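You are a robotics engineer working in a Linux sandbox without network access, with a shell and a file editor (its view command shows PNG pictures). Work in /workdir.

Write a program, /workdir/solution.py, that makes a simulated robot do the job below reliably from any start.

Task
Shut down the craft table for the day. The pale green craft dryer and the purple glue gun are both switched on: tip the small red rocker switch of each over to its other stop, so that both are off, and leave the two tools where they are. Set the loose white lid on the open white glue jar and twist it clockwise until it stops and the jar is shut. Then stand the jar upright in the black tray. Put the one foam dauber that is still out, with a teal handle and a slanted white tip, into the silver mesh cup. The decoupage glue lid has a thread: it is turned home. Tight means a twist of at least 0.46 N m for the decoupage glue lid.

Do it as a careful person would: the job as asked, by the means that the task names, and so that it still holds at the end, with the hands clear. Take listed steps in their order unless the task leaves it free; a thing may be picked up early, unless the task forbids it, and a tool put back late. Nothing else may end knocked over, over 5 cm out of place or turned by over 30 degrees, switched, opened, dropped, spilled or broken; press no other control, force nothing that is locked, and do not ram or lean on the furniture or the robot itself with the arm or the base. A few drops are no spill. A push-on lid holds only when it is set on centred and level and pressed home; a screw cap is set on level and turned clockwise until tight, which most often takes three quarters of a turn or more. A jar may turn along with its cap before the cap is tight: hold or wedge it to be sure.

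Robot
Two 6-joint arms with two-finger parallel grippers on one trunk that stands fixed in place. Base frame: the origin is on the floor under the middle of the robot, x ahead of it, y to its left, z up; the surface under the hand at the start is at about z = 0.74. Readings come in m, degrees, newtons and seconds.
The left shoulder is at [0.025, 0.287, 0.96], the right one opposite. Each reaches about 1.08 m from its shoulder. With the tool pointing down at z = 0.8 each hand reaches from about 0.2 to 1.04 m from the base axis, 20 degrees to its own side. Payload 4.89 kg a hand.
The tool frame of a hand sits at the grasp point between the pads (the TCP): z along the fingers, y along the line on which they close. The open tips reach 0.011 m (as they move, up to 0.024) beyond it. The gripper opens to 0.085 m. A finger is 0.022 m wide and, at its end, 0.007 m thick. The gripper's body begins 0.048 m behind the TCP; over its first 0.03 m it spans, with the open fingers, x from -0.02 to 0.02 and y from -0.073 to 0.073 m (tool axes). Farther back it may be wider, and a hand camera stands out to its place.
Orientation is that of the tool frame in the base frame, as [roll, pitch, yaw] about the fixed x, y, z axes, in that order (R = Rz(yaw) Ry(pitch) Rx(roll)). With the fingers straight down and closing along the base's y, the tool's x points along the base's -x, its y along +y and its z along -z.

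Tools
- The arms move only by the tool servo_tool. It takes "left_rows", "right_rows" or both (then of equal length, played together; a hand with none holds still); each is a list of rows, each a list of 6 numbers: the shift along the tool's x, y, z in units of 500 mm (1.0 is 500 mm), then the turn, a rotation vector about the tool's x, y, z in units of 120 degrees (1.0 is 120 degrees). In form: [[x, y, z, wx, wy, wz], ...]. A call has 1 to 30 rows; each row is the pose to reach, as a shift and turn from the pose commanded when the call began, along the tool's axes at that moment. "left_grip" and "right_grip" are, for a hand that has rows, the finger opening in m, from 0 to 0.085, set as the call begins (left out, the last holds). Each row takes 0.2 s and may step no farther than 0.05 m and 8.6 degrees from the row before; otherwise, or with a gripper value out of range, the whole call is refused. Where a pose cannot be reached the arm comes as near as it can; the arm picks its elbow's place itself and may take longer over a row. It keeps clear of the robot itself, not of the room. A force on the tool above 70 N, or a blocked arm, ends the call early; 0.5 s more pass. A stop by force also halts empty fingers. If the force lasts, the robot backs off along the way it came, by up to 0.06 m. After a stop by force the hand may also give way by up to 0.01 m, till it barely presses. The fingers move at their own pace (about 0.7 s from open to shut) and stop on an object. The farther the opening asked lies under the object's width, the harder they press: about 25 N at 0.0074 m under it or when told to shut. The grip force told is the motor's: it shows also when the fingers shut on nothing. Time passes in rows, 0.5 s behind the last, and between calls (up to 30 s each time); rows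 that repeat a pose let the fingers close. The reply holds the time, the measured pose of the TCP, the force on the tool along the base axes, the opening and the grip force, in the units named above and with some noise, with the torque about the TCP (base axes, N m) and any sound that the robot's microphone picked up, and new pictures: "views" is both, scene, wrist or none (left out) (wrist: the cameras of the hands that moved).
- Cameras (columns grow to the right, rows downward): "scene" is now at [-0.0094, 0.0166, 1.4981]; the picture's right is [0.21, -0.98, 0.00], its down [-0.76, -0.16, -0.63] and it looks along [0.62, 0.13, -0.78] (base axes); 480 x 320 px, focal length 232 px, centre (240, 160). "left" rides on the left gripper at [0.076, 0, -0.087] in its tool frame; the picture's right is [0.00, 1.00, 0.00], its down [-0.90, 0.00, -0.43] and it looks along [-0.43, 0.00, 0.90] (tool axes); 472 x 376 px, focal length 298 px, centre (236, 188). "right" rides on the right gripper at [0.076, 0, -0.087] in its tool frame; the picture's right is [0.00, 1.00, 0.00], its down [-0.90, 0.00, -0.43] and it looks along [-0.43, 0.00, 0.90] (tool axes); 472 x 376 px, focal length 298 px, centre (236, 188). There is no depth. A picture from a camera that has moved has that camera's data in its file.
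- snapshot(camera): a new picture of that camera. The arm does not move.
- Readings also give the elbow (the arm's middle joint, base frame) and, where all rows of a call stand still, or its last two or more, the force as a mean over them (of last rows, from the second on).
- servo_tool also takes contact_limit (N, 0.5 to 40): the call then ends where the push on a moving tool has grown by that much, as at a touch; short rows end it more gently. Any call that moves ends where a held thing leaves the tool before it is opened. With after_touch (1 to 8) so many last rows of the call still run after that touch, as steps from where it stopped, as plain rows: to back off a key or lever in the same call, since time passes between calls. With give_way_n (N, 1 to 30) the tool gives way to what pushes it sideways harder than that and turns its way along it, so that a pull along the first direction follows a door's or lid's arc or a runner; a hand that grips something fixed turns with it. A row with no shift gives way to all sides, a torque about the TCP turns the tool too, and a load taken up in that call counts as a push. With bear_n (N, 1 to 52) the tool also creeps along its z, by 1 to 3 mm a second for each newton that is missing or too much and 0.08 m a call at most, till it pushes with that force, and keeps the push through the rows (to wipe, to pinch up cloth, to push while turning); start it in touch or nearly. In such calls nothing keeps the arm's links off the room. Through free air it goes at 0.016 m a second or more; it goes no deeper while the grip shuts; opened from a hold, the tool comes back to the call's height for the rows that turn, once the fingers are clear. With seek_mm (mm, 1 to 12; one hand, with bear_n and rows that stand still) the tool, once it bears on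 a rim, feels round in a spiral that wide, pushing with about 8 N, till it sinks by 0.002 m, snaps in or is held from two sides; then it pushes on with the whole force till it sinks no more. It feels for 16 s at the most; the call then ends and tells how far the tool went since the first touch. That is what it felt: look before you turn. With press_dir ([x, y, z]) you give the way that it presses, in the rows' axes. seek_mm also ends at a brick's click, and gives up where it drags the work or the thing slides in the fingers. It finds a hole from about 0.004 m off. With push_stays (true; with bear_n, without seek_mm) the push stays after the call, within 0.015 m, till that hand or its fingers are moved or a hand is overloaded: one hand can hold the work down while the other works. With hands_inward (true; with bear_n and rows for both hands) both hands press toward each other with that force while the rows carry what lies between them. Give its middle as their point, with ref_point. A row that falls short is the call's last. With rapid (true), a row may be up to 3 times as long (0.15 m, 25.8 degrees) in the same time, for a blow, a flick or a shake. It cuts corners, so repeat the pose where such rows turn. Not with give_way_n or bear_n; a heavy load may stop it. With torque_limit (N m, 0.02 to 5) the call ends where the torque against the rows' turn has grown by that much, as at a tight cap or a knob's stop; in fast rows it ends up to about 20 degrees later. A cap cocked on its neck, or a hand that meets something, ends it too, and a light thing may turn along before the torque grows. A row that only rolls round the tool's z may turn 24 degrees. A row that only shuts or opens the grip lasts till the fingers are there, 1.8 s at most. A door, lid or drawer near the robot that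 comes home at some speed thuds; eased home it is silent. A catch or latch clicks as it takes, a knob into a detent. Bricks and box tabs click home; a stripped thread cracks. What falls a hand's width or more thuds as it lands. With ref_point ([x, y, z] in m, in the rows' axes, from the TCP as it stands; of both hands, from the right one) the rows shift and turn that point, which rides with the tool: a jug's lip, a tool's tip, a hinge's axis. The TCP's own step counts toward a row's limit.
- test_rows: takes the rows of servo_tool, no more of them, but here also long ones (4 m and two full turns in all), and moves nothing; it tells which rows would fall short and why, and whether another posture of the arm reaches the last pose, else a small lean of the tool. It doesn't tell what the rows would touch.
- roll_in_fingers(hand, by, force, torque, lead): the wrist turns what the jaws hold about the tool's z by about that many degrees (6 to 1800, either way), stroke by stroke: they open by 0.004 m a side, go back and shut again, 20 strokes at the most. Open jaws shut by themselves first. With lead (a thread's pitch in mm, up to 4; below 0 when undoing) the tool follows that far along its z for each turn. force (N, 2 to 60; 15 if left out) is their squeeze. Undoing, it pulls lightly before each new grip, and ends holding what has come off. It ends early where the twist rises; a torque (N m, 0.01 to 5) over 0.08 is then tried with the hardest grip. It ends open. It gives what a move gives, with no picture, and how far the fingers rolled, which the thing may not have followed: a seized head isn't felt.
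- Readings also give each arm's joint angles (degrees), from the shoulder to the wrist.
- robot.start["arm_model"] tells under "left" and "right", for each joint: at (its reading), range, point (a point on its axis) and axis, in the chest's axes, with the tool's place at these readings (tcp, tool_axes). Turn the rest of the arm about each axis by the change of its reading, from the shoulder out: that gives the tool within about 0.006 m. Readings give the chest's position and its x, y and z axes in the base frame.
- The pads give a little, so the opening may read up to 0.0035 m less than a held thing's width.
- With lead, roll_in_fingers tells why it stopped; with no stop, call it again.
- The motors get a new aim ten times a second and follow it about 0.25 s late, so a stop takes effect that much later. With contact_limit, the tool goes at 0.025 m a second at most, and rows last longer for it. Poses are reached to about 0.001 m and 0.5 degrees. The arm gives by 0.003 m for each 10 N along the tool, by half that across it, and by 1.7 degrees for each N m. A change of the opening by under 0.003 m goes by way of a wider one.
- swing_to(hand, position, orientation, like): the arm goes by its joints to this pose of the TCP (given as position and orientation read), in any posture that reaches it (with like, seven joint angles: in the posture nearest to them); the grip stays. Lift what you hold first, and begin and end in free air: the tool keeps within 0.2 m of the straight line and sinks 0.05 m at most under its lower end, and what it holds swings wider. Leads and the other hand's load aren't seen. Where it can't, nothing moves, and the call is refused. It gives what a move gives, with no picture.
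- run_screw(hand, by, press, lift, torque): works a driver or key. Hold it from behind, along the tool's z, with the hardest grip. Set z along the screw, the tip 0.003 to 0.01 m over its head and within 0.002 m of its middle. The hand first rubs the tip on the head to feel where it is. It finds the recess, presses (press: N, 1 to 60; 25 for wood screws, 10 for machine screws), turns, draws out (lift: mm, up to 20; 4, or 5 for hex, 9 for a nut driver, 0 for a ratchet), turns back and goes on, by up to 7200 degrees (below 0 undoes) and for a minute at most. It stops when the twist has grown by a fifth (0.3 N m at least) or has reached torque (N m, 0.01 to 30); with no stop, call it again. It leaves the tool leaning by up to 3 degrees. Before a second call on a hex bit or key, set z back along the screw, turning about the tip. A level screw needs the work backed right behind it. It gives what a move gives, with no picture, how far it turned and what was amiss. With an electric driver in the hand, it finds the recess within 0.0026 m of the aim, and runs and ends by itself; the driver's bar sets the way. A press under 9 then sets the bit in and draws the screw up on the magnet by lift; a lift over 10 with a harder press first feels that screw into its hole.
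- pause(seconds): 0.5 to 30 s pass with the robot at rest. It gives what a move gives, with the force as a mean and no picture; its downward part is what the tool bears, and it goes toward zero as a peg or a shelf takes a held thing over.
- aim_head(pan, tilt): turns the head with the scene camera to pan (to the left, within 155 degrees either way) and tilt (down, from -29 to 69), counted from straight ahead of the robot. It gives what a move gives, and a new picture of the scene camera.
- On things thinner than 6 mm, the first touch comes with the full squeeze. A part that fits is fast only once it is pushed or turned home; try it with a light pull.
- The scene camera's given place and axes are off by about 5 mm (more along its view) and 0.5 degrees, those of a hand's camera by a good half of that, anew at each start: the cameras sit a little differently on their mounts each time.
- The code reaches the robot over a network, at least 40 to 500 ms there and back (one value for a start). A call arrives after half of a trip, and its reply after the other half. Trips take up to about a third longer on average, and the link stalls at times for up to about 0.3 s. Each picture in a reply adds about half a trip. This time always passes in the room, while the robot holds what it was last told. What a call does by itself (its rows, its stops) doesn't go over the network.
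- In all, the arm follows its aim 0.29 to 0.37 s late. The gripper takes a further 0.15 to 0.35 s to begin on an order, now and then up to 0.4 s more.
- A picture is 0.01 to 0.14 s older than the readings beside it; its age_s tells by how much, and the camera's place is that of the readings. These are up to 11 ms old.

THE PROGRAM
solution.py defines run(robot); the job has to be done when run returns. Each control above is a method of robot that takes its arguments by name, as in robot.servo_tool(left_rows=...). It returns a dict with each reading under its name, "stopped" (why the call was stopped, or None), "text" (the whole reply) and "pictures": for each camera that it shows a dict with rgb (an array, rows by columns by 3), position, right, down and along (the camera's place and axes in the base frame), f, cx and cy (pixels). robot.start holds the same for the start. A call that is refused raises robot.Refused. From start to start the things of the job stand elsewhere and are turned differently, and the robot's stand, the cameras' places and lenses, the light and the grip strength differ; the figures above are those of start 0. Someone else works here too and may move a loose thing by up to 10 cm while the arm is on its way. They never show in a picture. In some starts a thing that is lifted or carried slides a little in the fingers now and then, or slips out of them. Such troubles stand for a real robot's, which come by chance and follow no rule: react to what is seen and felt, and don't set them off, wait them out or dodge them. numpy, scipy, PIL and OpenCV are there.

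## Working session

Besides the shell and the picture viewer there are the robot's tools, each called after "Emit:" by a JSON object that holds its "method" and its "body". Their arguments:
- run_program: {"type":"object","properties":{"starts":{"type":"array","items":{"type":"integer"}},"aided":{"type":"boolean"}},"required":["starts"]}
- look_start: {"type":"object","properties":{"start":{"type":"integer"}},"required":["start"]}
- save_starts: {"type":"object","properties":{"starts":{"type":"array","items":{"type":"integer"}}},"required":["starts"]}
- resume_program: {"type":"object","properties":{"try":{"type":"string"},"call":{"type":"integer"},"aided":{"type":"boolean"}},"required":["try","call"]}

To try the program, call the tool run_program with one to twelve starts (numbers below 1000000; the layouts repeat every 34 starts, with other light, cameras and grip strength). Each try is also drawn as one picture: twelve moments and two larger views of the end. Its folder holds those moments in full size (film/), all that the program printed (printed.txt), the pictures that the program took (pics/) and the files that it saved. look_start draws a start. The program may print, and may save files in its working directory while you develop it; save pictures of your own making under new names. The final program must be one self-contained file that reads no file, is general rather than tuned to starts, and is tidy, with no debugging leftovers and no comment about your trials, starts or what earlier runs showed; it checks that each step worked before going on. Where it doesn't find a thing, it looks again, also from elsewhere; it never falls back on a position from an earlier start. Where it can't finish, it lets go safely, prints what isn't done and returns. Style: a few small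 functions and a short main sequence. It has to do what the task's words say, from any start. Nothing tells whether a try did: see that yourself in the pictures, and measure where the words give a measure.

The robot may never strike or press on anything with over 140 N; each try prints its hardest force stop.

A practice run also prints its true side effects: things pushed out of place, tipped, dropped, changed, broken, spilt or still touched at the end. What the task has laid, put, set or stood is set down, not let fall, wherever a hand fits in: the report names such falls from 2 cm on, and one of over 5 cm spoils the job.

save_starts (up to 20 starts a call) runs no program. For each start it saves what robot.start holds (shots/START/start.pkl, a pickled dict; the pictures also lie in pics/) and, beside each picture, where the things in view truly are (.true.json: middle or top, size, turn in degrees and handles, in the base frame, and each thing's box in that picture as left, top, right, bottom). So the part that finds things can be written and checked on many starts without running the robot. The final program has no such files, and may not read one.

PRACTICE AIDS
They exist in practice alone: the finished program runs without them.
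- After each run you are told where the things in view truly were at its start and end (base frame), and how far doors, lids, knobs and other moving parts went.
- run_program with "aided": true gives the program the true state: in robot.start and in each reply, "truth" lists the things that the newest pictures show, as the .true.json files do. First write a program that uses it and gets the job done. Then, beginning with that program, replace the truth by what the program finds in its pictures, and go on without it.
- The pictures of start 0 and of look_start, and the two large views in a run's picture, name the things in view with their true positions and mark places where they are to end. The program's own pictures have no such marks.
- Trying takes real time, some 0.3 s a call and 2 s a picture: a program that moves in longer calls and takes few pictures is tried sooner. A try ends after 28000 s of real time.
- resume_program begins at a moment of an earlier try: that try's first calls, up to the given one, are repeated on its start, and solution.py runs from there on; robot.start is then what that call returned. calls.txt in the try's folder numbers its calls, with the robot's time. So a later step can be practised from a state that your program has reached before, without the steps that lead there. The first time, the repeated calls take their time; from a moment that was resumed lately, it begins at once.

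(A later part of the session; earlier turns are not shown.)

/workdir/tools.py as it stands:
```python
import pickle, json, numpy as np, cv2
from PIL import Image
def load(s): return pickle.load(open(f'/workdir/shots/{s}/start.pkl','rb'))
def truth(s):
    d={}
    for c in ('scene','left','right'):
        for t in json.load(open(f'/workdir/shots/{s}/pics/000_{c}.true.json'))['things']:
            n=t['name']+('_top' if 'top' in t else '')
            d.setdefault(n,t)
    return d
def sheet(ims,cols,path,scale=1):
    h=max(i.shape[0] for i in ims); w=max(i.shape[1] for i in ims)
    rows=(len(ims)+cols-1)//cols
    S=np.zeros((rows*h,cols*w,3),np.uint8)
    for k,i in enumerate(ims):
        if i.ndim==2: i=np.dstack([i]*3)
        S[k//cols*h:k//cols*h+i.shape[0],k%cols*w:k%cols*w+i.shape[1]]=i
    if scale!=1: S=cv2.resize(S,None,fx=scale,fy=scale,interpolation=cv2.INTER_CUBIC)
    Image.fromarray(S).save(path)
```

View /workdir/v/a.png

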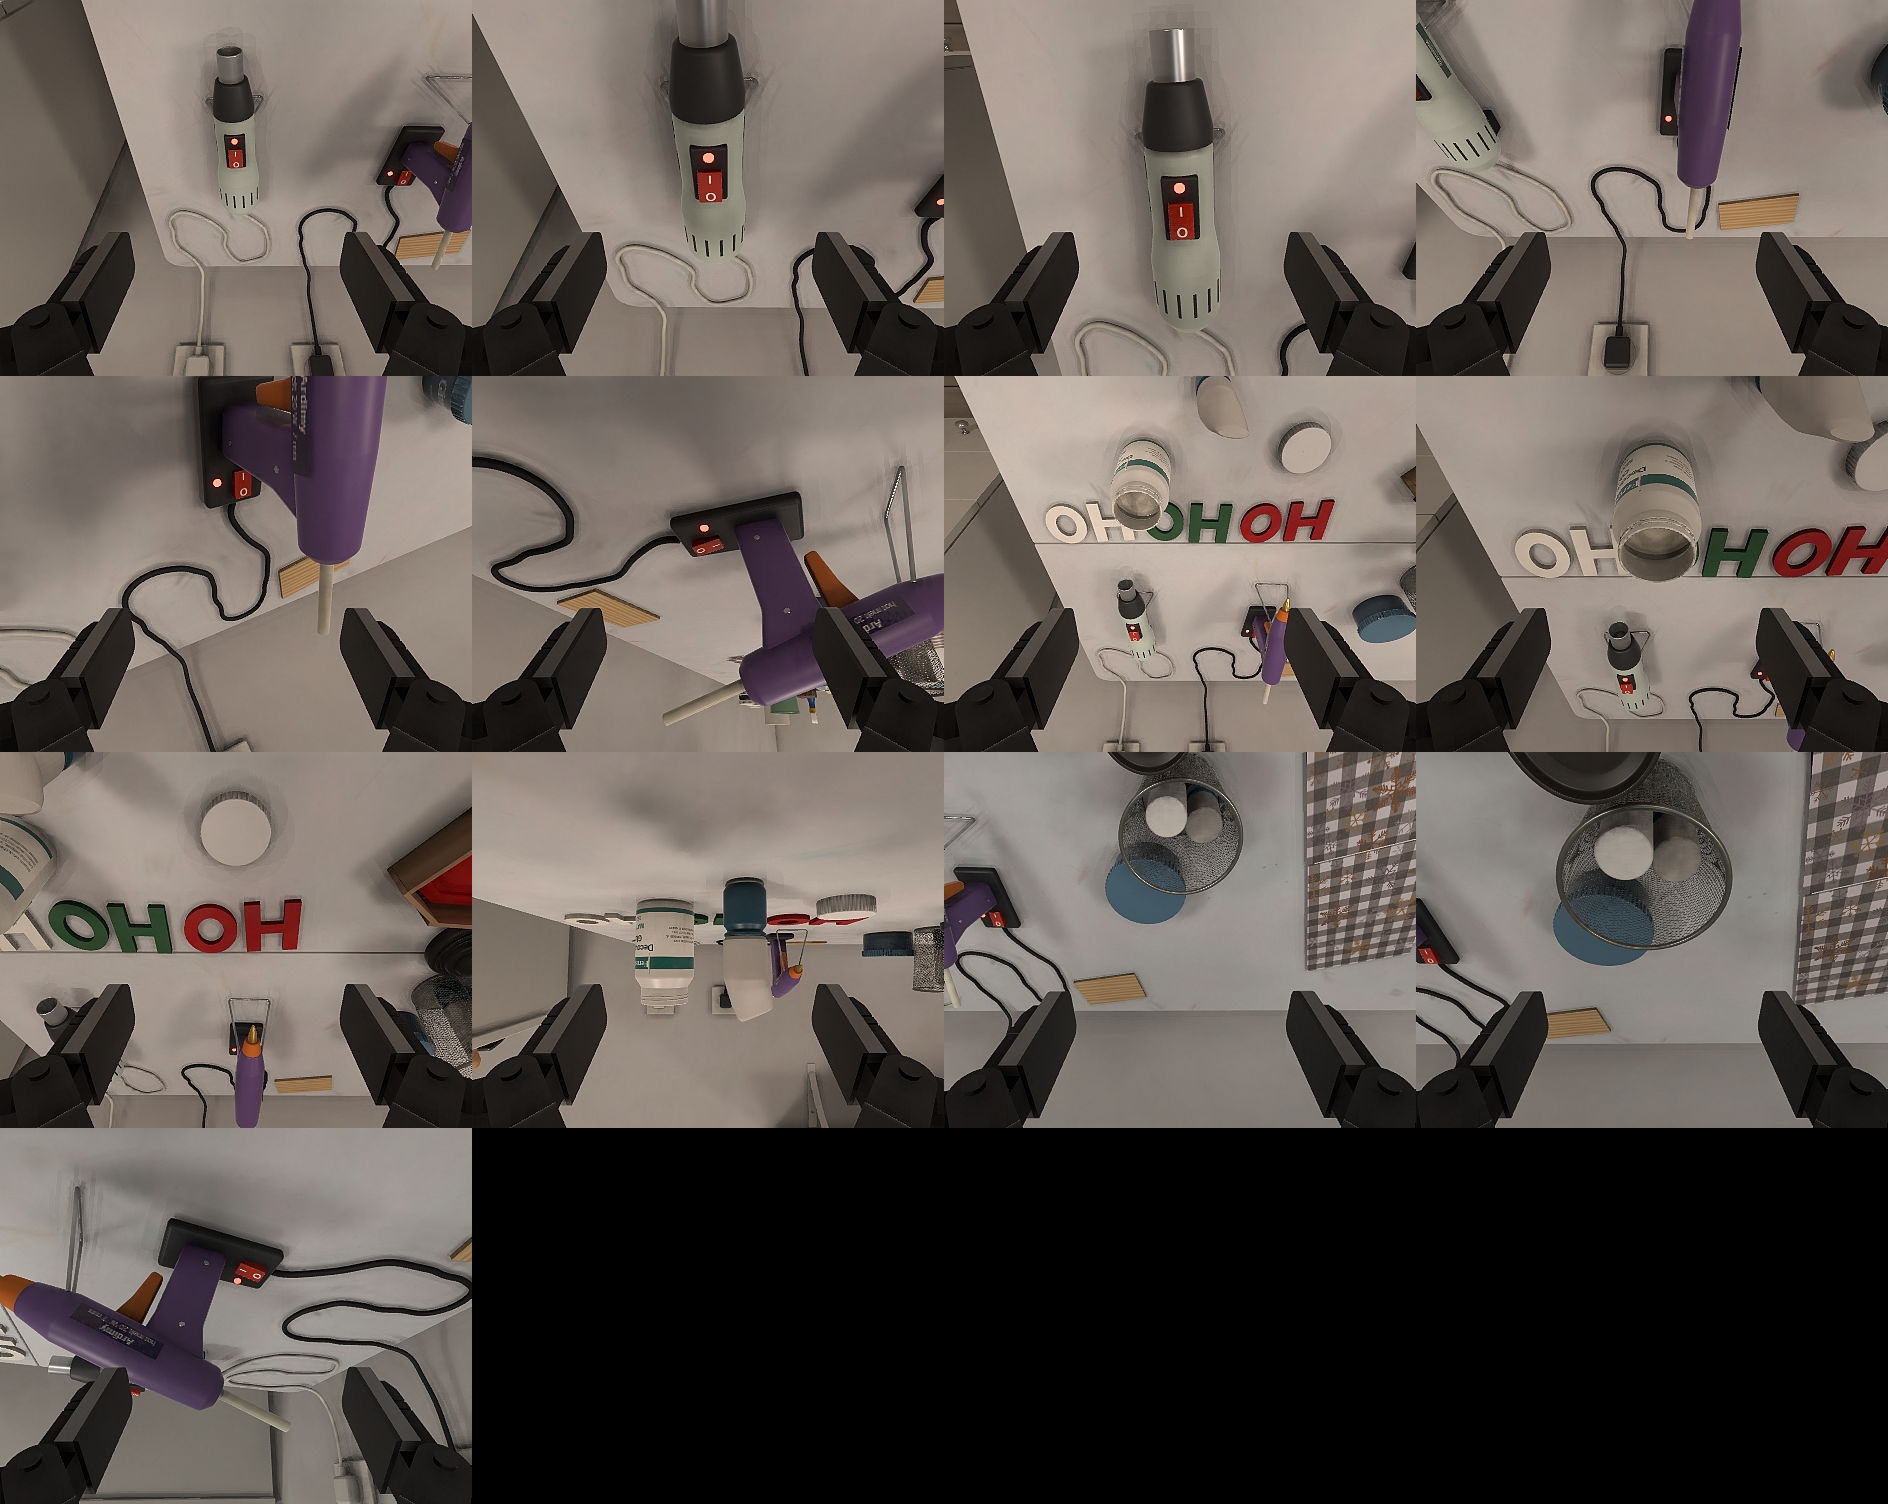

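View /workdir/runs/003_start0/film.png

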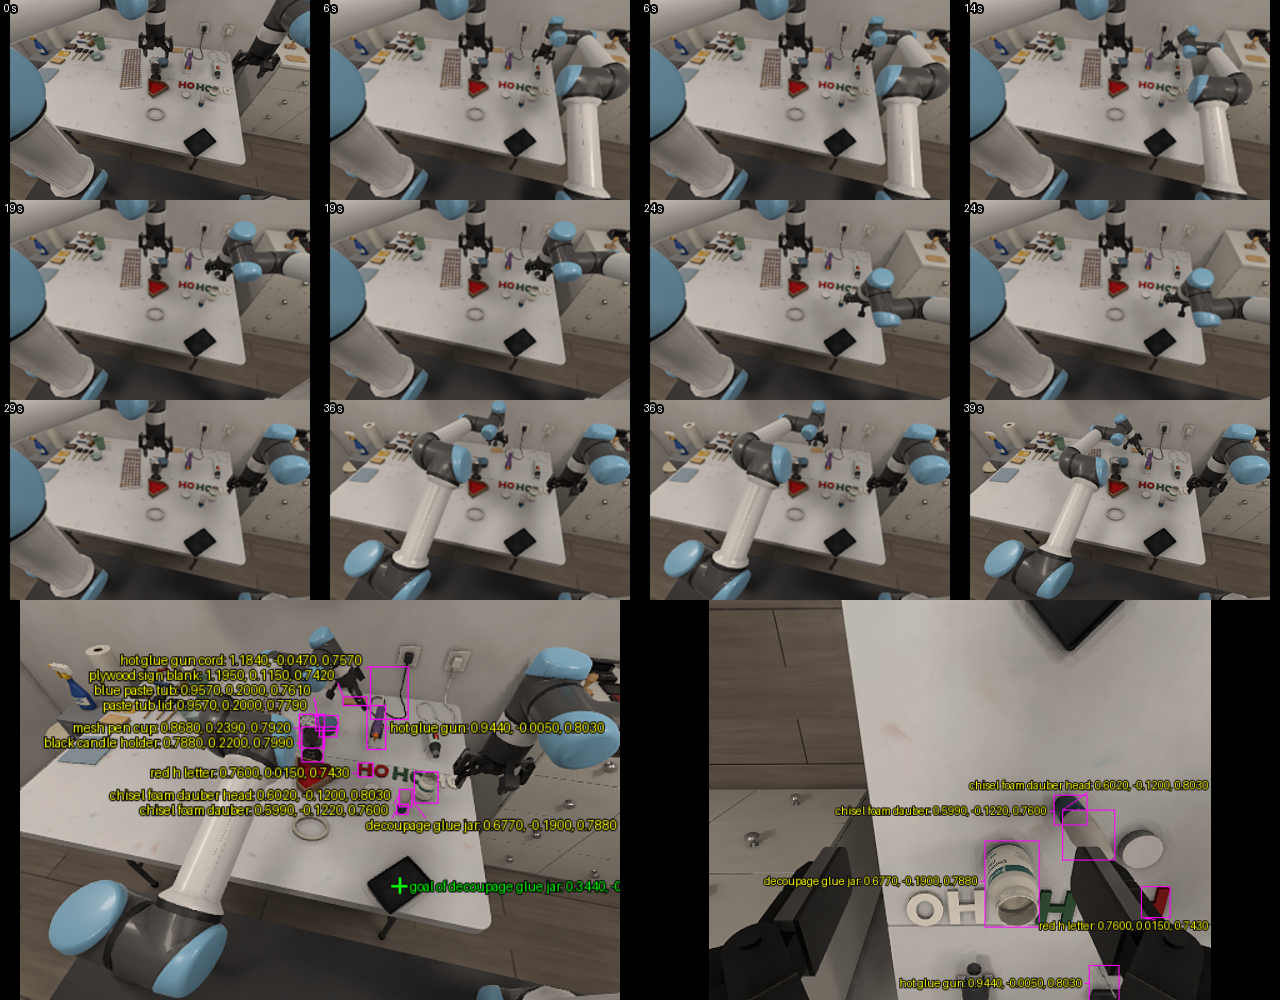

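```bash
cd /workdir; cat >> tools.py <<'E'
def rd(run,name):
    import glob
    d=glob.glob(f'/workdir/runs/{run}*')[0]
    j=json.load(open(f'{d}/pics/{name}.json'))
    p={k:(np.array(v) if isinstance(v,list) else v) for k,v in j.items()}
    p['rgb']=np.array(Image.open(f'{d}/pics/{name}.png').convert('RGB'))
    return p
def crop(im,cx,cy,w,h,s):
    M=np.array([[s,0,-(cx-w/2)*s],[0,s,-(cy-h/2)*s]],float)
    return cv2.warpAffine(im,M,(int(w*s),int(h*s)),flags=cv2.INTER_CUBIC)
def proj(p,X):
    d=np.array(X,float)-p['position']; z=d@p['along']
    return np.stack([p['cx']+p['f']*(d@p['right'])/z,p['cy']+p['f']*(d@p['down'])/z],-1)
E
python3 -c "
from tools import *
L=[('003_right',236,220,100,100,5),('007_right',230,105,100,100,5),('008_right',240,165,100,100,5),('017_right',240,200,200,200,2.5),('013_right',240,135,160,160,3.125),('021_left',228,110,200,200,2.5)]
sheet([crop(rd('003',n)['rgb'],*a) for n,*a in L],3,'v/a.png')
for n,X in [('003_right',[0.946,-0.226,0.801]),('007_right',[1.019,-0.005,0.753]),('008_right',[1.019,-0.005,0.753]),('013_right',[0.677,-0.19,0.836])]: print(proj(rd('003',n),X))
for s in range(24):
    t=truth(s)
    for n in t:
        if n in ('craft dryer','short foam dauber','short foam dauber head'): print(s,t[n])
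    if s>15: print(s,t['mesh pen cup']['centre'],t.get('craft dryer switch',{}).get('centre'),t.get('glue gun switch',{}).get('centre'), load(s)['left_position'],load(s)['right_position'],load(s)['right_orientation'])
" | cut -c1-260
```

```text
[237.51700647 223.15905245]
[241.26562264 108.24364726]
[235.25954561 170.06025166]
[241.5319412  183.34173201]
3 {'name': 'short foam dauber head', 'centre': [0.817, 0.208, 0.793], 'corners': [[0.832, 0.204, 0.784], [0.822, 0.223, 0.803], [0.803, 0.212, 0.803], [0.814, 0.193, 0.793]], 'top_z': 0.813}
8 {'name': 'short foam dauber head', 'centre': [0.867, 0.258, 0.793], 'corners': [[0.882, 0.254, 0.784], [0.872, 0.273, 0.803], [0.853, 0.262, 0.803], [0.864, 0.243, 0.793]], 'top_z': 0.813}
11 {'name': 'craft dryer', 'centre': [0.899, -0.175, 0.77], 'size': [0.202, 0.066, 0.062], 'yaw': -177.0, 'tilt': 1, 'foot_top_z': [0.738, 0.801], 'box': [265, 82, 277, 111]}
16 {'name': 'short foam dauber head', 'centre': [0.867, 0.208, 0.793], 'corners': [[0.882, 0.204, 0.784], [0.872, 0.223, 0.803], [0.853, 0.212, 0.803], [0.864, 0.193, 0.793]], 'top_z': 0.813}
16 [0.868, 0.189, 0.792] None [1.019, -0.055, 0.753] [0.5407, 0.1474, 1.0855] [0.6127, -0.4991, 1.0807] [180.0, 0.0, 180.0]
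17 [0.818, 0.289, 0.792] [0.896, -0.176, 0.801] [0.969, 0.045, 0.753] [0.5387, 0.2658, 1.139] [0.5949, -0.3025, 1.063] [-180.0, 0.0, -180.0]
18 {'name': 'short foam dauber head', 'centre': [0.817, 0.258, 0.793], 'corners': [[0.832, 0.254, 0.784], [0.822, 0.273, 0.803], [0.803, 0.262, 0.803], [0.814, 0.243, 0.793]], 'top_z': 0.813}
18 {'name': 'short foam dauber', 'centre': [0.817, 0.258, 0.758], 'size': [0.031, 0.031, 0.029], 'yaw': -90.0, 'tilt': 0, 'foot_top_z': [0.744, 0.773]}
18 [0.818, 0.239, 0.792] [0.896, -0.226, 0.801] [0.969, -0.005, 0.753] [0.6816, 0.3025, 1.0611] [0.626, -0.3898, 1.0851] [-179.9, 0.0, -180.0]
19 [0.818, 0.389, 0.792] [0.896, -0.076, 0.801] [0.969, 0.145, 0.753] [0.5326, 0.2836, 1.083] [0.5081, -0.2366, 1.0643] [180.0, 0.0, -180.0]
20 [0.818, 0.289, 0.792] [0.896, -0.176, 0.801] None [0.5383, 0.1568, 1.0996] [0.6011, -0.2051, 1.0842] [-180.0, 0.0, 180.0]
21 [0.818, 0.239, 0.792] [0.896, -0.226, 0.801] [0.969, -0.005, 0.753] [0.5344, 0.1688, 1.1522] [0.6318, -0.3743, 1.1203] [-179.9, 0.0, 180.0]
22 [1.032, 0.225, 0.792] [0.896, -0.226, 0.801] [0.969, -0.005, 0.753] [0.5874, 0.2095, 1.1197] [0.5218, -0.2042, 1.1266] [179.9, 0.1, 180.0]
23 [0.818, 0.289, 0.792] [0.896, -0.176, 0.801] None [0.5425, 0.1418, 1.0732] [0.5637, -0.3004, 1.1245] [-180.0, 0.0, 180.0]
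```

View /workdir/v/a.png

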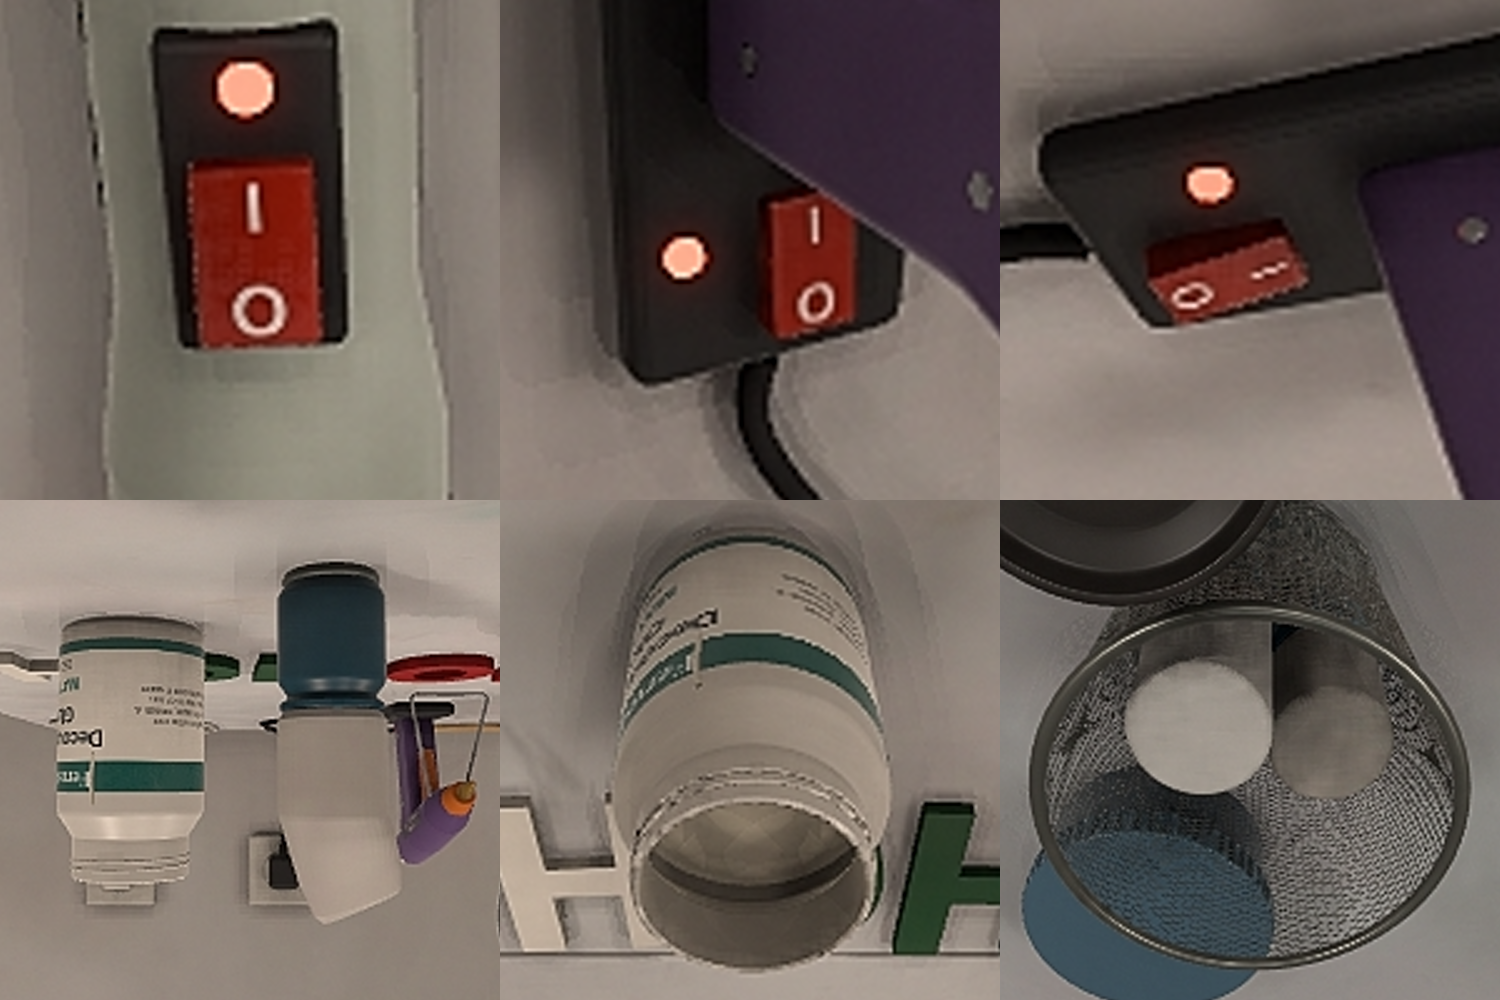

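```bash
cd /workdir; cat > base.py <<'E'
import numpy as np, pickle
from scipy.spatial.transform import Rotation as Rot
UP=np.array([0,0,1.])
def tool(yaw=0,lean=0,roll=0):
    return (Rot.from_euler('ZY',[yaw,-lean],degrees=True)*Rot.from_euler('y',180,degrees=True)*Rot.from_euler('z',roll,degrees=True)).as_matrix()
def unit(a): return np.array([np.cos(np.radians(a)),np.sin(np.radians(a)),0])
class Hand:
    def __init__(s,robot,side):
        s.robot=robot; s.side=side; s.r=robot.start; s.sync()
        if 'arm_model' in robot.start:
            s.m={k:np.array(v) for k,v in robot.start['arm_model'][side].items()}
        s.chest=np.array(robot.start['chest position'])
    def get(s,n): return np.array(s.r[s.side+'_'+n])
    def pose(s): return s.get('position'),Rot.from_euler('xyz',s.get('orientation'),degrees=True).as_matrix()
    def sync(s): s.p,s.R=s.pose()
    def fk(s,q):
        R=np.eye(3); t=s.chest.copy(); pts=[];ax=[]
        for a,p,d in zip(s.m['axis'],s.m['point'],np.radians(q-s.m['at'])):
            pts.append(R@p+t); ax.append(R@a)
            J=Rot.from_rotvec(a*d).as_matrix()
            t=t+R@(p-J@p); R=R@J
        return R@s.m['tcp']+t,R@s.m['tool_axes'].T,np.array(pts),np.array(ax)
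    def ik(s,p,R,q):
        q=np.array(q,float)
        for _ in range(60):
            p0,R0,pts,ax=s.fk(q)
            e=np.r_[p-p0,0.3*Rot.from_matrix(R@R0.T).as_rotvec()]
            if np.linalg.norm(e)<3e-4: return q
            J=np.vstack([np.cross(ax,p0-pts).T,0.3*ax.T])
            d=np.degrees(J.T@np.linalg.solve(J@J.T+1e-4*np.eye(6),e))
            q=np.clip(q+d*min(1,20/np.abs(d).max()),*s.m['range'].T)
    def go(s,p,R=None,grip=None,step=0.04,hold=1,turn=8,quiet=False,**kw):
        R=s.R if R is None else R; p=np.array(p,float)
        d=s.R.T@(p-s.p); w=Rot.from_matrix(s.R.T@R).as_rotvec(degrees=True)
        n=int(max(np.linalg.norm(d)/step,np.linalg.norm(w)/turn))+1
        rows=[list(d*min(k/n,1)/0.5)+list(w*min(k/n,1)/120) for k in range(1,n+1+hold)]
        assert len(rows)<=30
        if grip is not None: kw[s.side+'_grip']=grip
        s.r=s.robot.servo_tool(**{s.side+'_rows':rows},**kw)
        s.p,s.R=p,R
        pm,Rm=s.pose()
        if not quiet: print(s.side,np.round(p,3),'err',np.round((pm-p)*1000,1),np.round(Rot.from_matrix(Rm@R.T).as_rotvec(degrees=True),1),'F',s.get('force'),'T',s.get('ft_torque'),'w',s.get('gripper_width'),s.get('finger_force'),s.r['stopped'] or '', {k:v for k,v in s.r.items() if 'sound' in k} or '')
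        if s.r['stopped']: s.sync()
        return s.r
    def swing(s,p,R,like):
        s.r=s.robot.swing_to(hand=s.side,position=list(p),orientation=list(Rot.from_matrix(R).as_euler('xyz',degrees=True)),like=[float(x) for x in like])
        s.p,s.R=np.array(p,float),R
        print('swing',s.get('position'),s.get('joint angles'),s.r['stopped'])
def T(r,n):
    for t in r['truth']:
        if t['name']==n and 'centre' in t: return t
E
cat > exp.py <<'E'
def run(robot):
    L,Rr=Hand(robot,'left'),Hand(robot,'right')
    L.go([0.55,0.10,1.0],tool(0,0))
    Rr.go([0.55,-0.13,1.03],tool(90,65),views='wrist')
    L.go([0.55,0.10,1.0],tool(90,0),hold=2)
    robot.snapshot(camera='right')
    L.go([0.55,0.10,1.0],tool(0,0),hold=2,grip=0)
    robot.snapshot(camera='right')
    L.go([0.55,0.10,1.0],tool(-90,0),hold=2)
    robot.snapshot(camera='right')
    L.go([0.55,0.10,1.0],hold=4,grip=0.05)
    robot.snapshot(camera='right')
    L.go([0.55,0.25,1.1],tool(0,0))
    Rr.go([0.6,-0.25,1.0],tool(0,0),grip=0,views='wrist')
    # dryer
    R=tool(0,10); tip=np.array([0.946+0.009,-0.226,0.806])
    off=R@np.array([0.011,0,0.024])
    Rr.go(tip-off+0.1*UP,R)
    Rr.go(tip-off+0.015*UP,R,views='wrist')
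    for k in range(3): Rr.go(Rr.p,hold=2)
    for k in range(12):
        r=Rr.go(tip-off+(0.005-0.001*k)*UP,hold=2)
        print(T(r,'craft dryer switch') if 'truth' in r and T(r,'craft dryer switch') else '', [l for l in r['text'].split('\n') if 'sound' in l or 'hear' in l])
        if Rr.get('force')[2]>10: break
    print(r['text'])
    Rr.go(tip-off+0.06*UP,views='wrist')
    # gun
    R=tool(88,38); tip=np.array([1.019+0.011,-0.0055,0.758]); off=R@np.array([0.011,0,0.024])
    print(Rr.ik(tip-off,R,Rr.get('joint angles')))
    Rr.go(tip-off-0.12*R[:,2]+0.03*UP,R,views='wrist')
    Rr.go(tip-off-0.04*R[:,2]+0.01*UP,R,views='wrist')
    Rr.go(tip-off+0.01*UP,R,views='wrist',step=0.01)
    for k in range(12):
        r=Rr.go(tip-off+(0.005-0.001*k)*UP,hold=2)
        print([l for l in r['text'].split('\n') if 'sound' in l or 'hear' in l])
        if Rr.get('force')[2]>10: break
    Rr.go(tip-off+0.01*UP,R,views='wrist',step=0.01)
    Rr.go(tip-off-0.08*R[:,2]+0.01*UP,R,views='wrist')
E
cat base.py exp.py > solution.py
```

```text
(no output)
```

Emit:
{"method": "run_program", "body": {"starts": [0]}}

```text
start 0: the program ran to its end; ended at 78 s after 47 calls; force stops 0; side effects: none; picture: runs/004_start0/film.png
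truly, at the start (base frame, m): craft dryer switch middle [0.946, -0.226, 0.801], turned to 10.0 degrees (shut -10.0, open 10.0); glue gun switch middle [1.019, -0.005, 0.753], turned to 10.0 degrees (shut -10.0, open 10.0); decoupage glue jar middle [0.677, -0.19, 0.788], turned -31.0 degrees; black drip tray top [0.344, -0.127, 0.743], turned -135.0 degrees; chisel foam dauber middle [0.599, -0.122, 0.76], turned -133.0 degrees; mesh pen cup middle [0.868, 0.239, 0.792], turned -90.0 degrees; chisel foam dauber head middle [0.602, -0.12, 0.803]; masking tape roll middle [0.47, 0.15, 0.746], turned -90.0 degrees; house-shaped wooden box middle [0.693, 0.211, 0.758], turned -130.0 degrees; red house plaque middle [0.689, 0.207, 0.749], turned -130.0 degrees; black drip tray middle [0.343, -0.126, 0.748], turned -135.0 degrees; black candle holder middle [0.788, 0.22, 0.799], turned -90.0 degrees; decoupage glue lid middle [0.66, -0.02, 0.747], turned -90.0 degrees; white h letter middle [0.76, -0.241, 0.743], turned -87.0 degrees; green o letter middle [0.76, -0.173, 0.743], turned -84.0 degrees; round foam dauber head middle [0.852, 0.228, 0.804]
truly, at the end (base frame, m): glue gun switch middle [1.019, -0.005, 0.753], turned to 10.0 degrees (shut -10.0, open 10.0); decoupage glue jar middle [0.677, -0.19, 0.788], turned -31.0 degrees; black drip tray top [0.344, -0.127, 0.743], turned -135.0 degrees; chisel foam dauber middle [0.599, -0.122, 0.76], turned -133.0 degrees; mesh pen cup middle [0.868, 0.239, 0.792], turned -90.0 degrees; glue stick in the gun middle [1.005, -0.008, 0.858], slid to 0.0 (shut 0.0, open 0.048); craft dryer middle [0.949, -0.225, 0.77], turned -177.0 degrees; hot glue gun middle [0.944, -0.005, 0.803], turned 178.0 degrees; glue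 gun trigger middle [0.939, -0.005, 0.802], turned to -0.0 degrees (shut 0.0, open 16.0); hot glue gun cord middle [1.184, -0.047, 0.757]; craft dryer cord middle [1.188, -0.257, 0.758]; green h letter middle [0.764, -0.113, 0.743], turned -92.0 degrees; green o letter middle [0.76, -0.173, 0.743], turned -84.0 degrees; white h letter middle [0.76, -0.241, 0.743], turned -87.0 degrees; red o letter middle [0.764, -0.045, 0.743], turned -95.0 degrees; hot glue gun plug middle [1.308, -0.09, 0.91], turned -90.0 degrees
truly, parts that move: craft dryer switch turns from -10 (shut) to 10 (open) degrees: 10 at the start, -10 to 10 on the way, -10 at the end; glue gun switch turns from -10 (shut) to 10 (open) degrees: 10 at the start, 10 to 10 on the way, 10 at the end; glue stick in the gun slides from 0 (shut) to 48 (open) mm: 0 at the start, 0 to 0 on the way, 0 at the end; glue gun trigger turns from 0 (shut) to 16 (open) degrees: -0 at the start, -0 to -0 on the way, -0 at the end
: [170.0, -180.0]
chest position: [0.0, -0.0001, 0.96]
chest axes: [[1.0, 0.0, 0.0001], [0.0, 1.0, 0.0], [-0.0001, 0.0, 1.0]]
head pan, tilt: [12.2, 51.0]
right [ 0.962 -0.226  0.892] err [ 0.7 -0.6  1.9] [ 0.2 -0.  -0.1] F [ 0.4  0.4 -0.1] T [-0.02 -0.02 -0.03] w 0.0 20.0  
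None
right [ 1.027 -0.085  0.908] err [-23.8 -49.2  -7.3] [ -7.2   7.6 -30. ] F [ 0.2  0.4 -1.1] T [ 0.03  0.05 -0.01] w 0.0 20.2  
right [ 1.029 -0.036  0.825] err [-21.3 -84.4  35.1] [ -7.2   7.4 -30.3] F [0.1 0.1 0. ] T [0.   0.03 0.02] w 0.0 20.2  
right [ 1.03  -0.012  0.794] err [ -22.  -105.5   59.8] [ -7.2   7.2 -30.3] F [ 0.9 -0.1  0.3] T [ 0.01 -0.02  0.  ] w 0.0 20.3  
right [ 1.03  -0.012  0.789] err [ -23.5 -106.1   60. ] [ -7.1   7.3 -30.3] F [ 0.2  0.6 -0.4] T [-0.01  0.02 -0.03] w 0.0 19.8  
[]
right [ 1.03  -0.012  0.788] err [ -23.4 -106.    59.8] [ -7.1   7.3 -30.3] F [-0.5  0.1 -1.4] T [0.   0.03 0.01] w 0.0 20.6  
[]
right [ 1.03  -0.012  0.787] err [ -23.4 -106.    60.8] [ -7.1   7.3 -30.3] F [ 0.3 -1.3 -0.4] T [-0.01  0.01  0.  ] w 0.0 19.8  
[]
right [ 1.03  -0.012  0.786] err [ -23.8 -104.9   60.9] [ -7.1   7.3 -30.3] F [ 0.5 -0.3 -0.3] T [ 0.    0.02 -0.01] w 0.0 20.4  
[]
right [ 1.03  -0.012  0.785] err [ -24.6 -105.    61.1] [ -7.1   7.3 -30.3] F [ 0.2 -0.8 -0.6] T [0.02 0.02 0.  ] w 0.0 20.0  
[]
right [ 1.03  -0.012  0.784] err [ -24.8 -105.3   61. ] [ -7.1   7.3 -30.3] F [-0.1  0.  -0.1] T [ 0.   -0.01 -0.01] w 0.0 20.6  
[]
right [ 1.03  -0.012  0.783] err [ -24.5 -106.    61. ] [ -7.1   7.3 -30.3] F [ 0.8 -0.7 -0.7] T [-0.02  0.01  0.  ] w 0.0 20.1  
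[]
right [ 1.03  -0.012  0.782] err [ -24.5 -106.    60.9] [ -7.1   7.3 -30.3] F [ 0.3 -0.4  0.1] T [0.   0.   0.04] w 0.0 20.2  
[]
right [ 1.03  -0.012  0.781] err [ -25.  -105.7   60.7] [ -7.1   7.3 -30.3] F [-0.6 -0.2  0.2] T [ 0.    0.   -0.03] w 0.0 19.9  
[]
right [ 1.03  -0.012  0.78 ] err [ -24.9 -106.    60.7] [ -7.1   7.3 -30.3] F [0.7 0.1 0. ] T [-0.04 -0.01 -0.02] w 0.0 20.2  
[]
right [ 1.03  -0.012  0.779] err [ -24.7 -105.8   60.6] [ -7.1   7.3 -30.3] F [-0.4 -0.3 -0.6] T [-0.02  0.02 -0.02] w 0.0 20.7  
[]
right [ 1.03  -0.012  0.778] err [ -25.9 -106.1   60.6] [ -7.1   7.3 -30.3] F [-0.4  0.2 -0.3] T [-0.02 -0.02  0.01] w 0.0 20.3  
[]
right [ 1.03  -0.012  0.794] err [ -22.9 -104.6   60.6] [ -7.1   7.3 -30.3] F [ 0.  -0.2  0.3] T [ 0.    0.   -0.02] w 0.0 20.3  
right [ 1.028 -0.061  0.857] err [-36.4 -90.3  67.9] [ -7.2   7.2 -30.3] F [ 0.6  1.  -0.4] T [-0.01  0.04  0.  ] w 0.0 19.9
```

```bash
cd /workdir; grep -v '^\[\]' runs/004_start0/printed.txt | head -50 | cut -c1-190; cat >> tools.py <<'E'
def runsheet(run,cols,path,pick=None,scale=1):
    import glob,os
    f=sorted(glob.glob(glob.glob(f'/workdir/runs/{run}*')[0]+'/pics/*.png'))
    f=[x for x in f if '/000_' not in x]
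    if pick is not None: f=[f[i] for i in pick if i<len(f)] if not isinstance(pick,slice) else f[pick]
    ims=[]
    for x in f:
        im=np.array(Image.open(x).convert('RGB'))
        cv2.putText(im,os.path.basename(x)[:-4],(5,20),0,0.6,(255,255,0),2); ims.append(im)
    sheet(ims,cols,path,scale); print(len(f))
E
python3 -c "
from tools import *
runsheet('004',4,'v/a.png',slice(0,8))"
```

```text
left [0.55 0.1  1.  ] err [ 0.8  1.5 -0.8] [0. 0. 0.] F [0.5 1.4 0.5] T [ 0.   -0.02  0.02] w 0.0853 0.1  
right [ 0.55 -0.13  1.03] err [0.6 0.  0.5] [ 0.1 -0.1 -0.4] F [ 1.2 -0.1 -0.5] T [-0.01 -0.01 -0.03] w 0.0851 0.0  
left [0.55 0.1  1.  ] err [0.8 0.2 0.1] [-0.  -0.  -0.2] F [ 0.1 -0.5  0.1] T [-0.01  0.    0.01] w 0.0853 0.0  
left [0.55 0.1  1.  ] err [-0.2  0.   0. ] [-0.1 -0.1 -0. ] F [-0.8  0.3 -0.5] T [-0.02  0.04 -0.01] w 0.0 18.3  
left [0.55 0.1  1.  ] err [ 0.3  0.3 -0.2] [-0.1  0.2 -0.1] F [0.1 0.3 0. ] T [-0.02  0.    0.03] w 0.0 18.2  
left [0.55 0.1  1.  ] err [ 0.3  0.3 -0.2] [-0.1  0.2 -0. ] F [-0.3  0.6  1.2] T [-0.01  0.01  0.02] w 0.0504 0.0  
left [0.55 0.25 1.1 ] err [ 0.7 -0.2 -0.2] [-0.1 -0.1 -0. ] F [0.1 0.2 0. ] T [ 0.   -0.01  0.02] w 0.0504 0.0  
right [ 0.6  -0.25  1.  ] err [ 0.6  0.6 -0.3] [-0.  -0.1 -0.1] F [0.3 0.5 0.3] T [ 0.   -0.01  0.01] w 0.0 20.3  
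right [ 0.962 -0.226  0.932] err [ 1.5 -0.2 -1.1] [ 0.2  0.1 -0.1] F [-0.1  1.  -0.5] T [ 0.03  0.   -0.03] w 0.0 20.5  
right [ 0.962 -0.226  0.847] err [-0.4 -1.9  0.1] [ 0.2 -0.  -0.1] F [ 0.5  0.2 -0.1] T [ 0.   -0.03 -0.04] w 0.0 20.5  
right [ 0.962 -0.226  0.847] err [-0.4 -1.9  0.2] [ 0.2 -0.  -0.1] F [-0.8  0.3  0.2] T [-0.01  0.01  0.  ] w 0.0 20.7  
right [ 0.962 -0.226  0.847] err [-0.4 -1.9  0.2] [ 0.2 -0.  -0.1] F [-0.4  0.6  0.2] T [0.   0.01 0.01] w 0.0 20.2  
right [ 0.962 -0.226  0.847] err [-0.3 -1.9  0.2] [ 0.2 -0.  -0.1] F [-0.6  0.1  0.3] T [0.01 0.03 0.02] w 0.0 20.1  
right [ 0.962 -0.226  0.837] err [-0.4 -0.9  0.1] [ 0.2 -0.  -0.1] F [-0.5 -1.1  0.5] T [ 0.02 -0.02 -0.02] w 0.0 19.9  
 []
right [ 0.962 -0.226  0.836] err [-0.3 -0.9  0.1] [ 0.2 -0.  -0.1] F [-0.1  0.   0.6] T [0.01 0.02 0.02] w 0.0 20.4  
 []
right [ 0.962 -0.226  0.835] err [-0.5  0.   0.2] [ 0.2 -0.  -0.1] F [-0.5  0.  -0.1] T [ 0.    0.   -0.01] w 0.0 20.5  
 []
right [ 0.962 -0.226  0.834] err [-0.8  0.  -0.7] [ 0.2 -0.  -0.1] F [-0.5 -0.8  0. ] T [ 0.   -0.02 -0.01] w 0.0 20.2  
 []
right [ 0.962 -0.226  0.833] err [-0.8  0.   0.4] [ 0.2 -0.  -0.1] F [ 0.2 -0.3 -0.3] T [ 0.04 -0.01 -0.04] w 0.0 20.2  
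 []
right [ 0.962 -0.226  0.832] err [0.3 0.3 0.6] [ 0.2 -0.  -0.1] F [0.4 0.  0.6] T [-0.03  0.01  0.04] w 0.0 20.1  
 []
right [ 0.962 -0.226  0.831] err [-0.7  0.3  0.6] [ 0.2 -0.  -0.1] F [ 0.1 -0.5  0.5] T [-0.02  0.    0.02] w 0.0 20.5  
 []
right [ 0.962 -0.226  0.83 ] err [-0.5 -0.9  1.1] [ 0.3 -0.  -0.1] F [ 0.5 -0.7  1. ] T [ 0.04  0.04 -0.03] w 0.0 20.4  
 []
right [ 0.962 -0.226  0.829] err [-0.6  0.2  0.1] [ 0.2 -0.  -0.1] F [-0.5  0.3 -1.3] T [0.01 0.   0.01] w 0.0 20.2  
 ['heard: click']
right [ 0.962 -0.226  0.828] err [-0.7  0.3  0.6] [ 0.2 -0.  -0.1] F [ 0.4 -0.1  0.8] T [ 0.   -0.01  0.01] w 0.0 15.5  
 []
right [ 0.962 -0.226  0.827] err [-0.7  0.3  1.6] [ 0.2 -0.  -0.1] F [0.3 0.1 2.2] T [0.03 0.01 0.  ] w 0.0 15.3  
 []
right [ 0.962 -0.226  0.826] err [-0.7  0.3  2.5] [ 0.2 -0.  -0.1] F [-0.1 -0.2  3.5] T [0.04 0.08 0.05] w 0.0 14.9  
 []
time: 52.5
left_position: [0.5507, 0.2499, 1.0998]
left_orientation: [-179.9, 0.1, 179.9]
left_force: [-0.2, -0.2, 0.6]
left_mean force: [-0.25, 0.06, 0.06]
left_ft_torque: [0.03, -0.01, 0.02]
left_gripper_width: 0.0504
left_finger_force: 0.1
left_joint angles: [4.1, 1.6, 0.0, 94.7, 96.4, 89.9, 4.1]
left_elbow: [0.0727, 0.411, 1.3845]
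right_position: [0.961, -0.2257, 0.828]
right_orientation: [179.8, 10.0, 179.9]
right_force: [-0.1, -0.2, 3.5]
8
```

View /workdir/v/a.png

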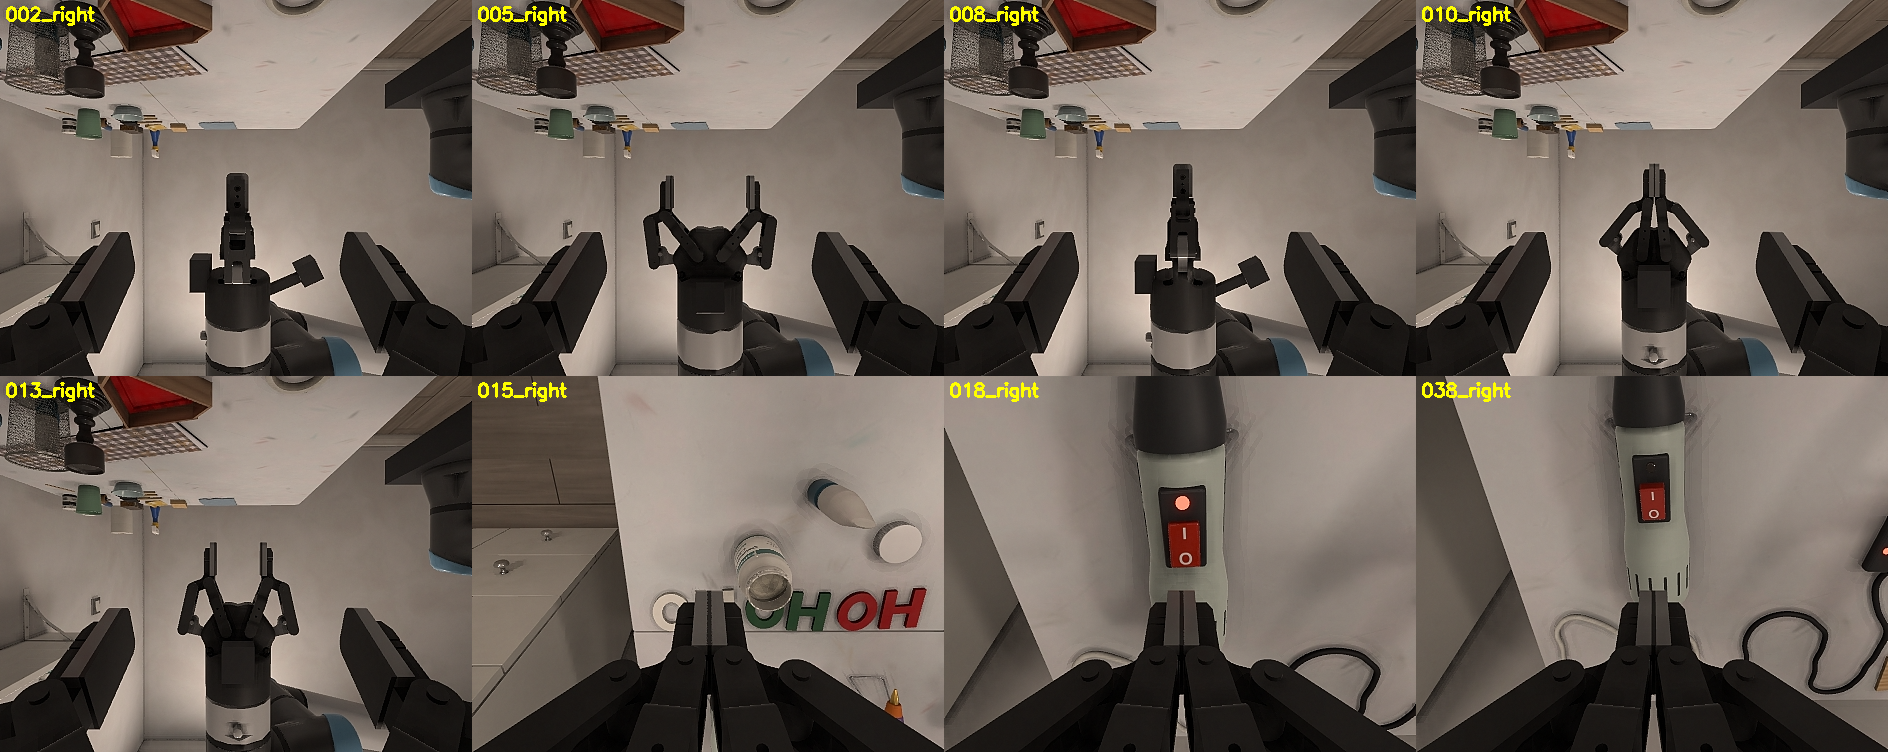

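```bash
cd /workdir; cat >> tools.py <<'E'
def ortho(p,O,U,V,ur,vr,res=0.0004,grid=0.01):
    us=np.arange(ur[0],ur[1],res); vs=np.arange(vr[1],vr[0],-res)
    X=np.array(O)+us[None,:,None]*np.array(U)+vs[:,None,None]*np.array(V)
    uv=proj(p,X).astype(np.float32)
    im=cv2.remap(p['rgb'],uv[...,0]-0.5,uv[...,1]-0.5,cv2.INTER_CUBIC)
    im=np.clip(255*(im/255.)**0.7,0,255).astype(np.uint8)
    ov=im.copy()
    for u in np.arange(np.ceil(ur[0]/grid),ur[1]/grid):
        x=int((u*grid-ur[0])/res); cv2.line(ov,(x,0),(x,im.shape[0]),(0,255,255) if u else (255,255,0),1)
        if u%2==0: cv2.putText(im,'%d'%round(u*grid*1000),(x-8,12),0,0.4,(255,255,0),1)
    for v in np.arange(np.ceil(vr[0]/grid),vr[1]/grid):
        y=int((vr[1]-v*grid)/res); cv2.line(ov,(0,y),(im.shape[1],y),(0,255,255) if v else (255,255,0),1)
        if v%2==0: cv2.putText(im,'%d'%round(v*grid*1000),(0,y+4),0,0.4,(255,255,0),1)
    return cv2.addWeighted(im,0.75,ov,0.25,0)
E
python3 -c "
from tools import *
a=ortho(rd('003','008_right'),[1.019,-0.005,0.74],[1,0,0],[0,0,1],(-0.12,0.08),(-0.02,0.16))
b=ortho(rd('003','024_left'),[1.019,-0.005,0.74],[1,0,0],[0,0,1],(-0.18,0.08),(-0.02,0.16))
c=ortho(rd('003','017_right'),[0.677,-0.19,0.74],[0,1,0],[0,0,1],(-0.05,0.05),(-0.02,0.12),0.0003)
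d=ortho(rd('003','017_right'),[0.599,-0.122,0.74],[0,1,0],[0,0,1],(-0.05,0.05),(-0.02,0.12),0.0003)
H=[ortho(rd('004',n),[0.5503,0.1003,1.0],[1,0,0],[0,0,1],(-0.11,0.11),(-0.03,0.16),0.0005) for n in ('008_right','010_right','013_right','005_right')]
pad=lambda i:np.pad(i,((0,470-i.shape[0]),(0,0),(0,0)))
r1=np.hstack([pad(x) for x in (a,b,c,d)]); r2=np.hstack(H)
W=max(r1.shape[1],r2.shape[1]); Image.fromarray(np.vstack([np.pad(r,((0,0),(0,W-r.shape[1]),(0,0))) for r in (r1,r2)])).save('v/a.png')
"; grep -A32 '^time' runs/004_start0/printed.txt | grep -v '^left' | head -22
```

```text
time: 52.5
right_position: [0.961, -0.2257, 0.828]
right_orientation: [179.8, 10.0, 179.9]
right_force: [-0.1, -0.2, 3.5]
right_mean force: [0.09, 0.28, 4.09]
right_ft_torque: [0.04, 0.08, 0.05]
right_gripper_width: 0.0
right_finger_force: 14.9
right_joint angles: [3.9, 66.2, 0.0, 36.0, 112.2, 90.5, 4.0]
right_elbow: [0.446, -0.3881, 1.1347]
right joints allow a turn about the tool's z of: [170.0, -180.0]
chest position: [0.0, -0.0001, 0.96]
chest axes: [[1.0, 0.0, 0.0001], [0.0, 1.0, 0.0], [-0.0001, 0.0, 1.0]]
head pan, tilt: [12.2, 51.0]
right [ 0.962 -0.226  0.892] err [ 0.7 -0.6  1.9] [ 0.2 -0.  -0.1] F [ 0.4  0.4 -0.1] T [-0.02 -0.02 -0.03] w 0.0 20.0  
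None
right [ 1.027 -0.085  0.908] err [-23.8 -49.2  -7.3] [ -7.2   7.6 -30. ] F [ 0.2  0.4 -1.1] T [ 0.03  0.05 -0.01] w 0.0 20.2  
right [ 1.029 -0.036  0.825] err [-21.3 -84.4  35.1] [ -7.2   7.4 -30.3] F [0.1 0.1 0. ] T [0.   0.03 0.02] w 0.0 20.2  
right [ 1.03  -0.012  0.794] err [ -22.  -105.5   59.8] [ -7.2   7.2 -30.3] F [ 0.9 -0.1  0.3] T [ 0.01 -0.02  0.  ] w 0.0 20.3  
right [ 1.03  -0.012  0.789] err [ -23.5 -106.1   60. ] [ -7.1   7.3 -30.3] F [ 0.2  0.6 -0.4] T [-0.01  0.02 -0.03] w 0.0 19.8  
[]
right [ 1.03  -0.012  0.788] err [ -23.4 -106.    59.8] [ -7.1   7.3 -30.3] F [-0.5  0.1 -1.4] T [0.   0.03 0.01] w 0.0 20.6  
```

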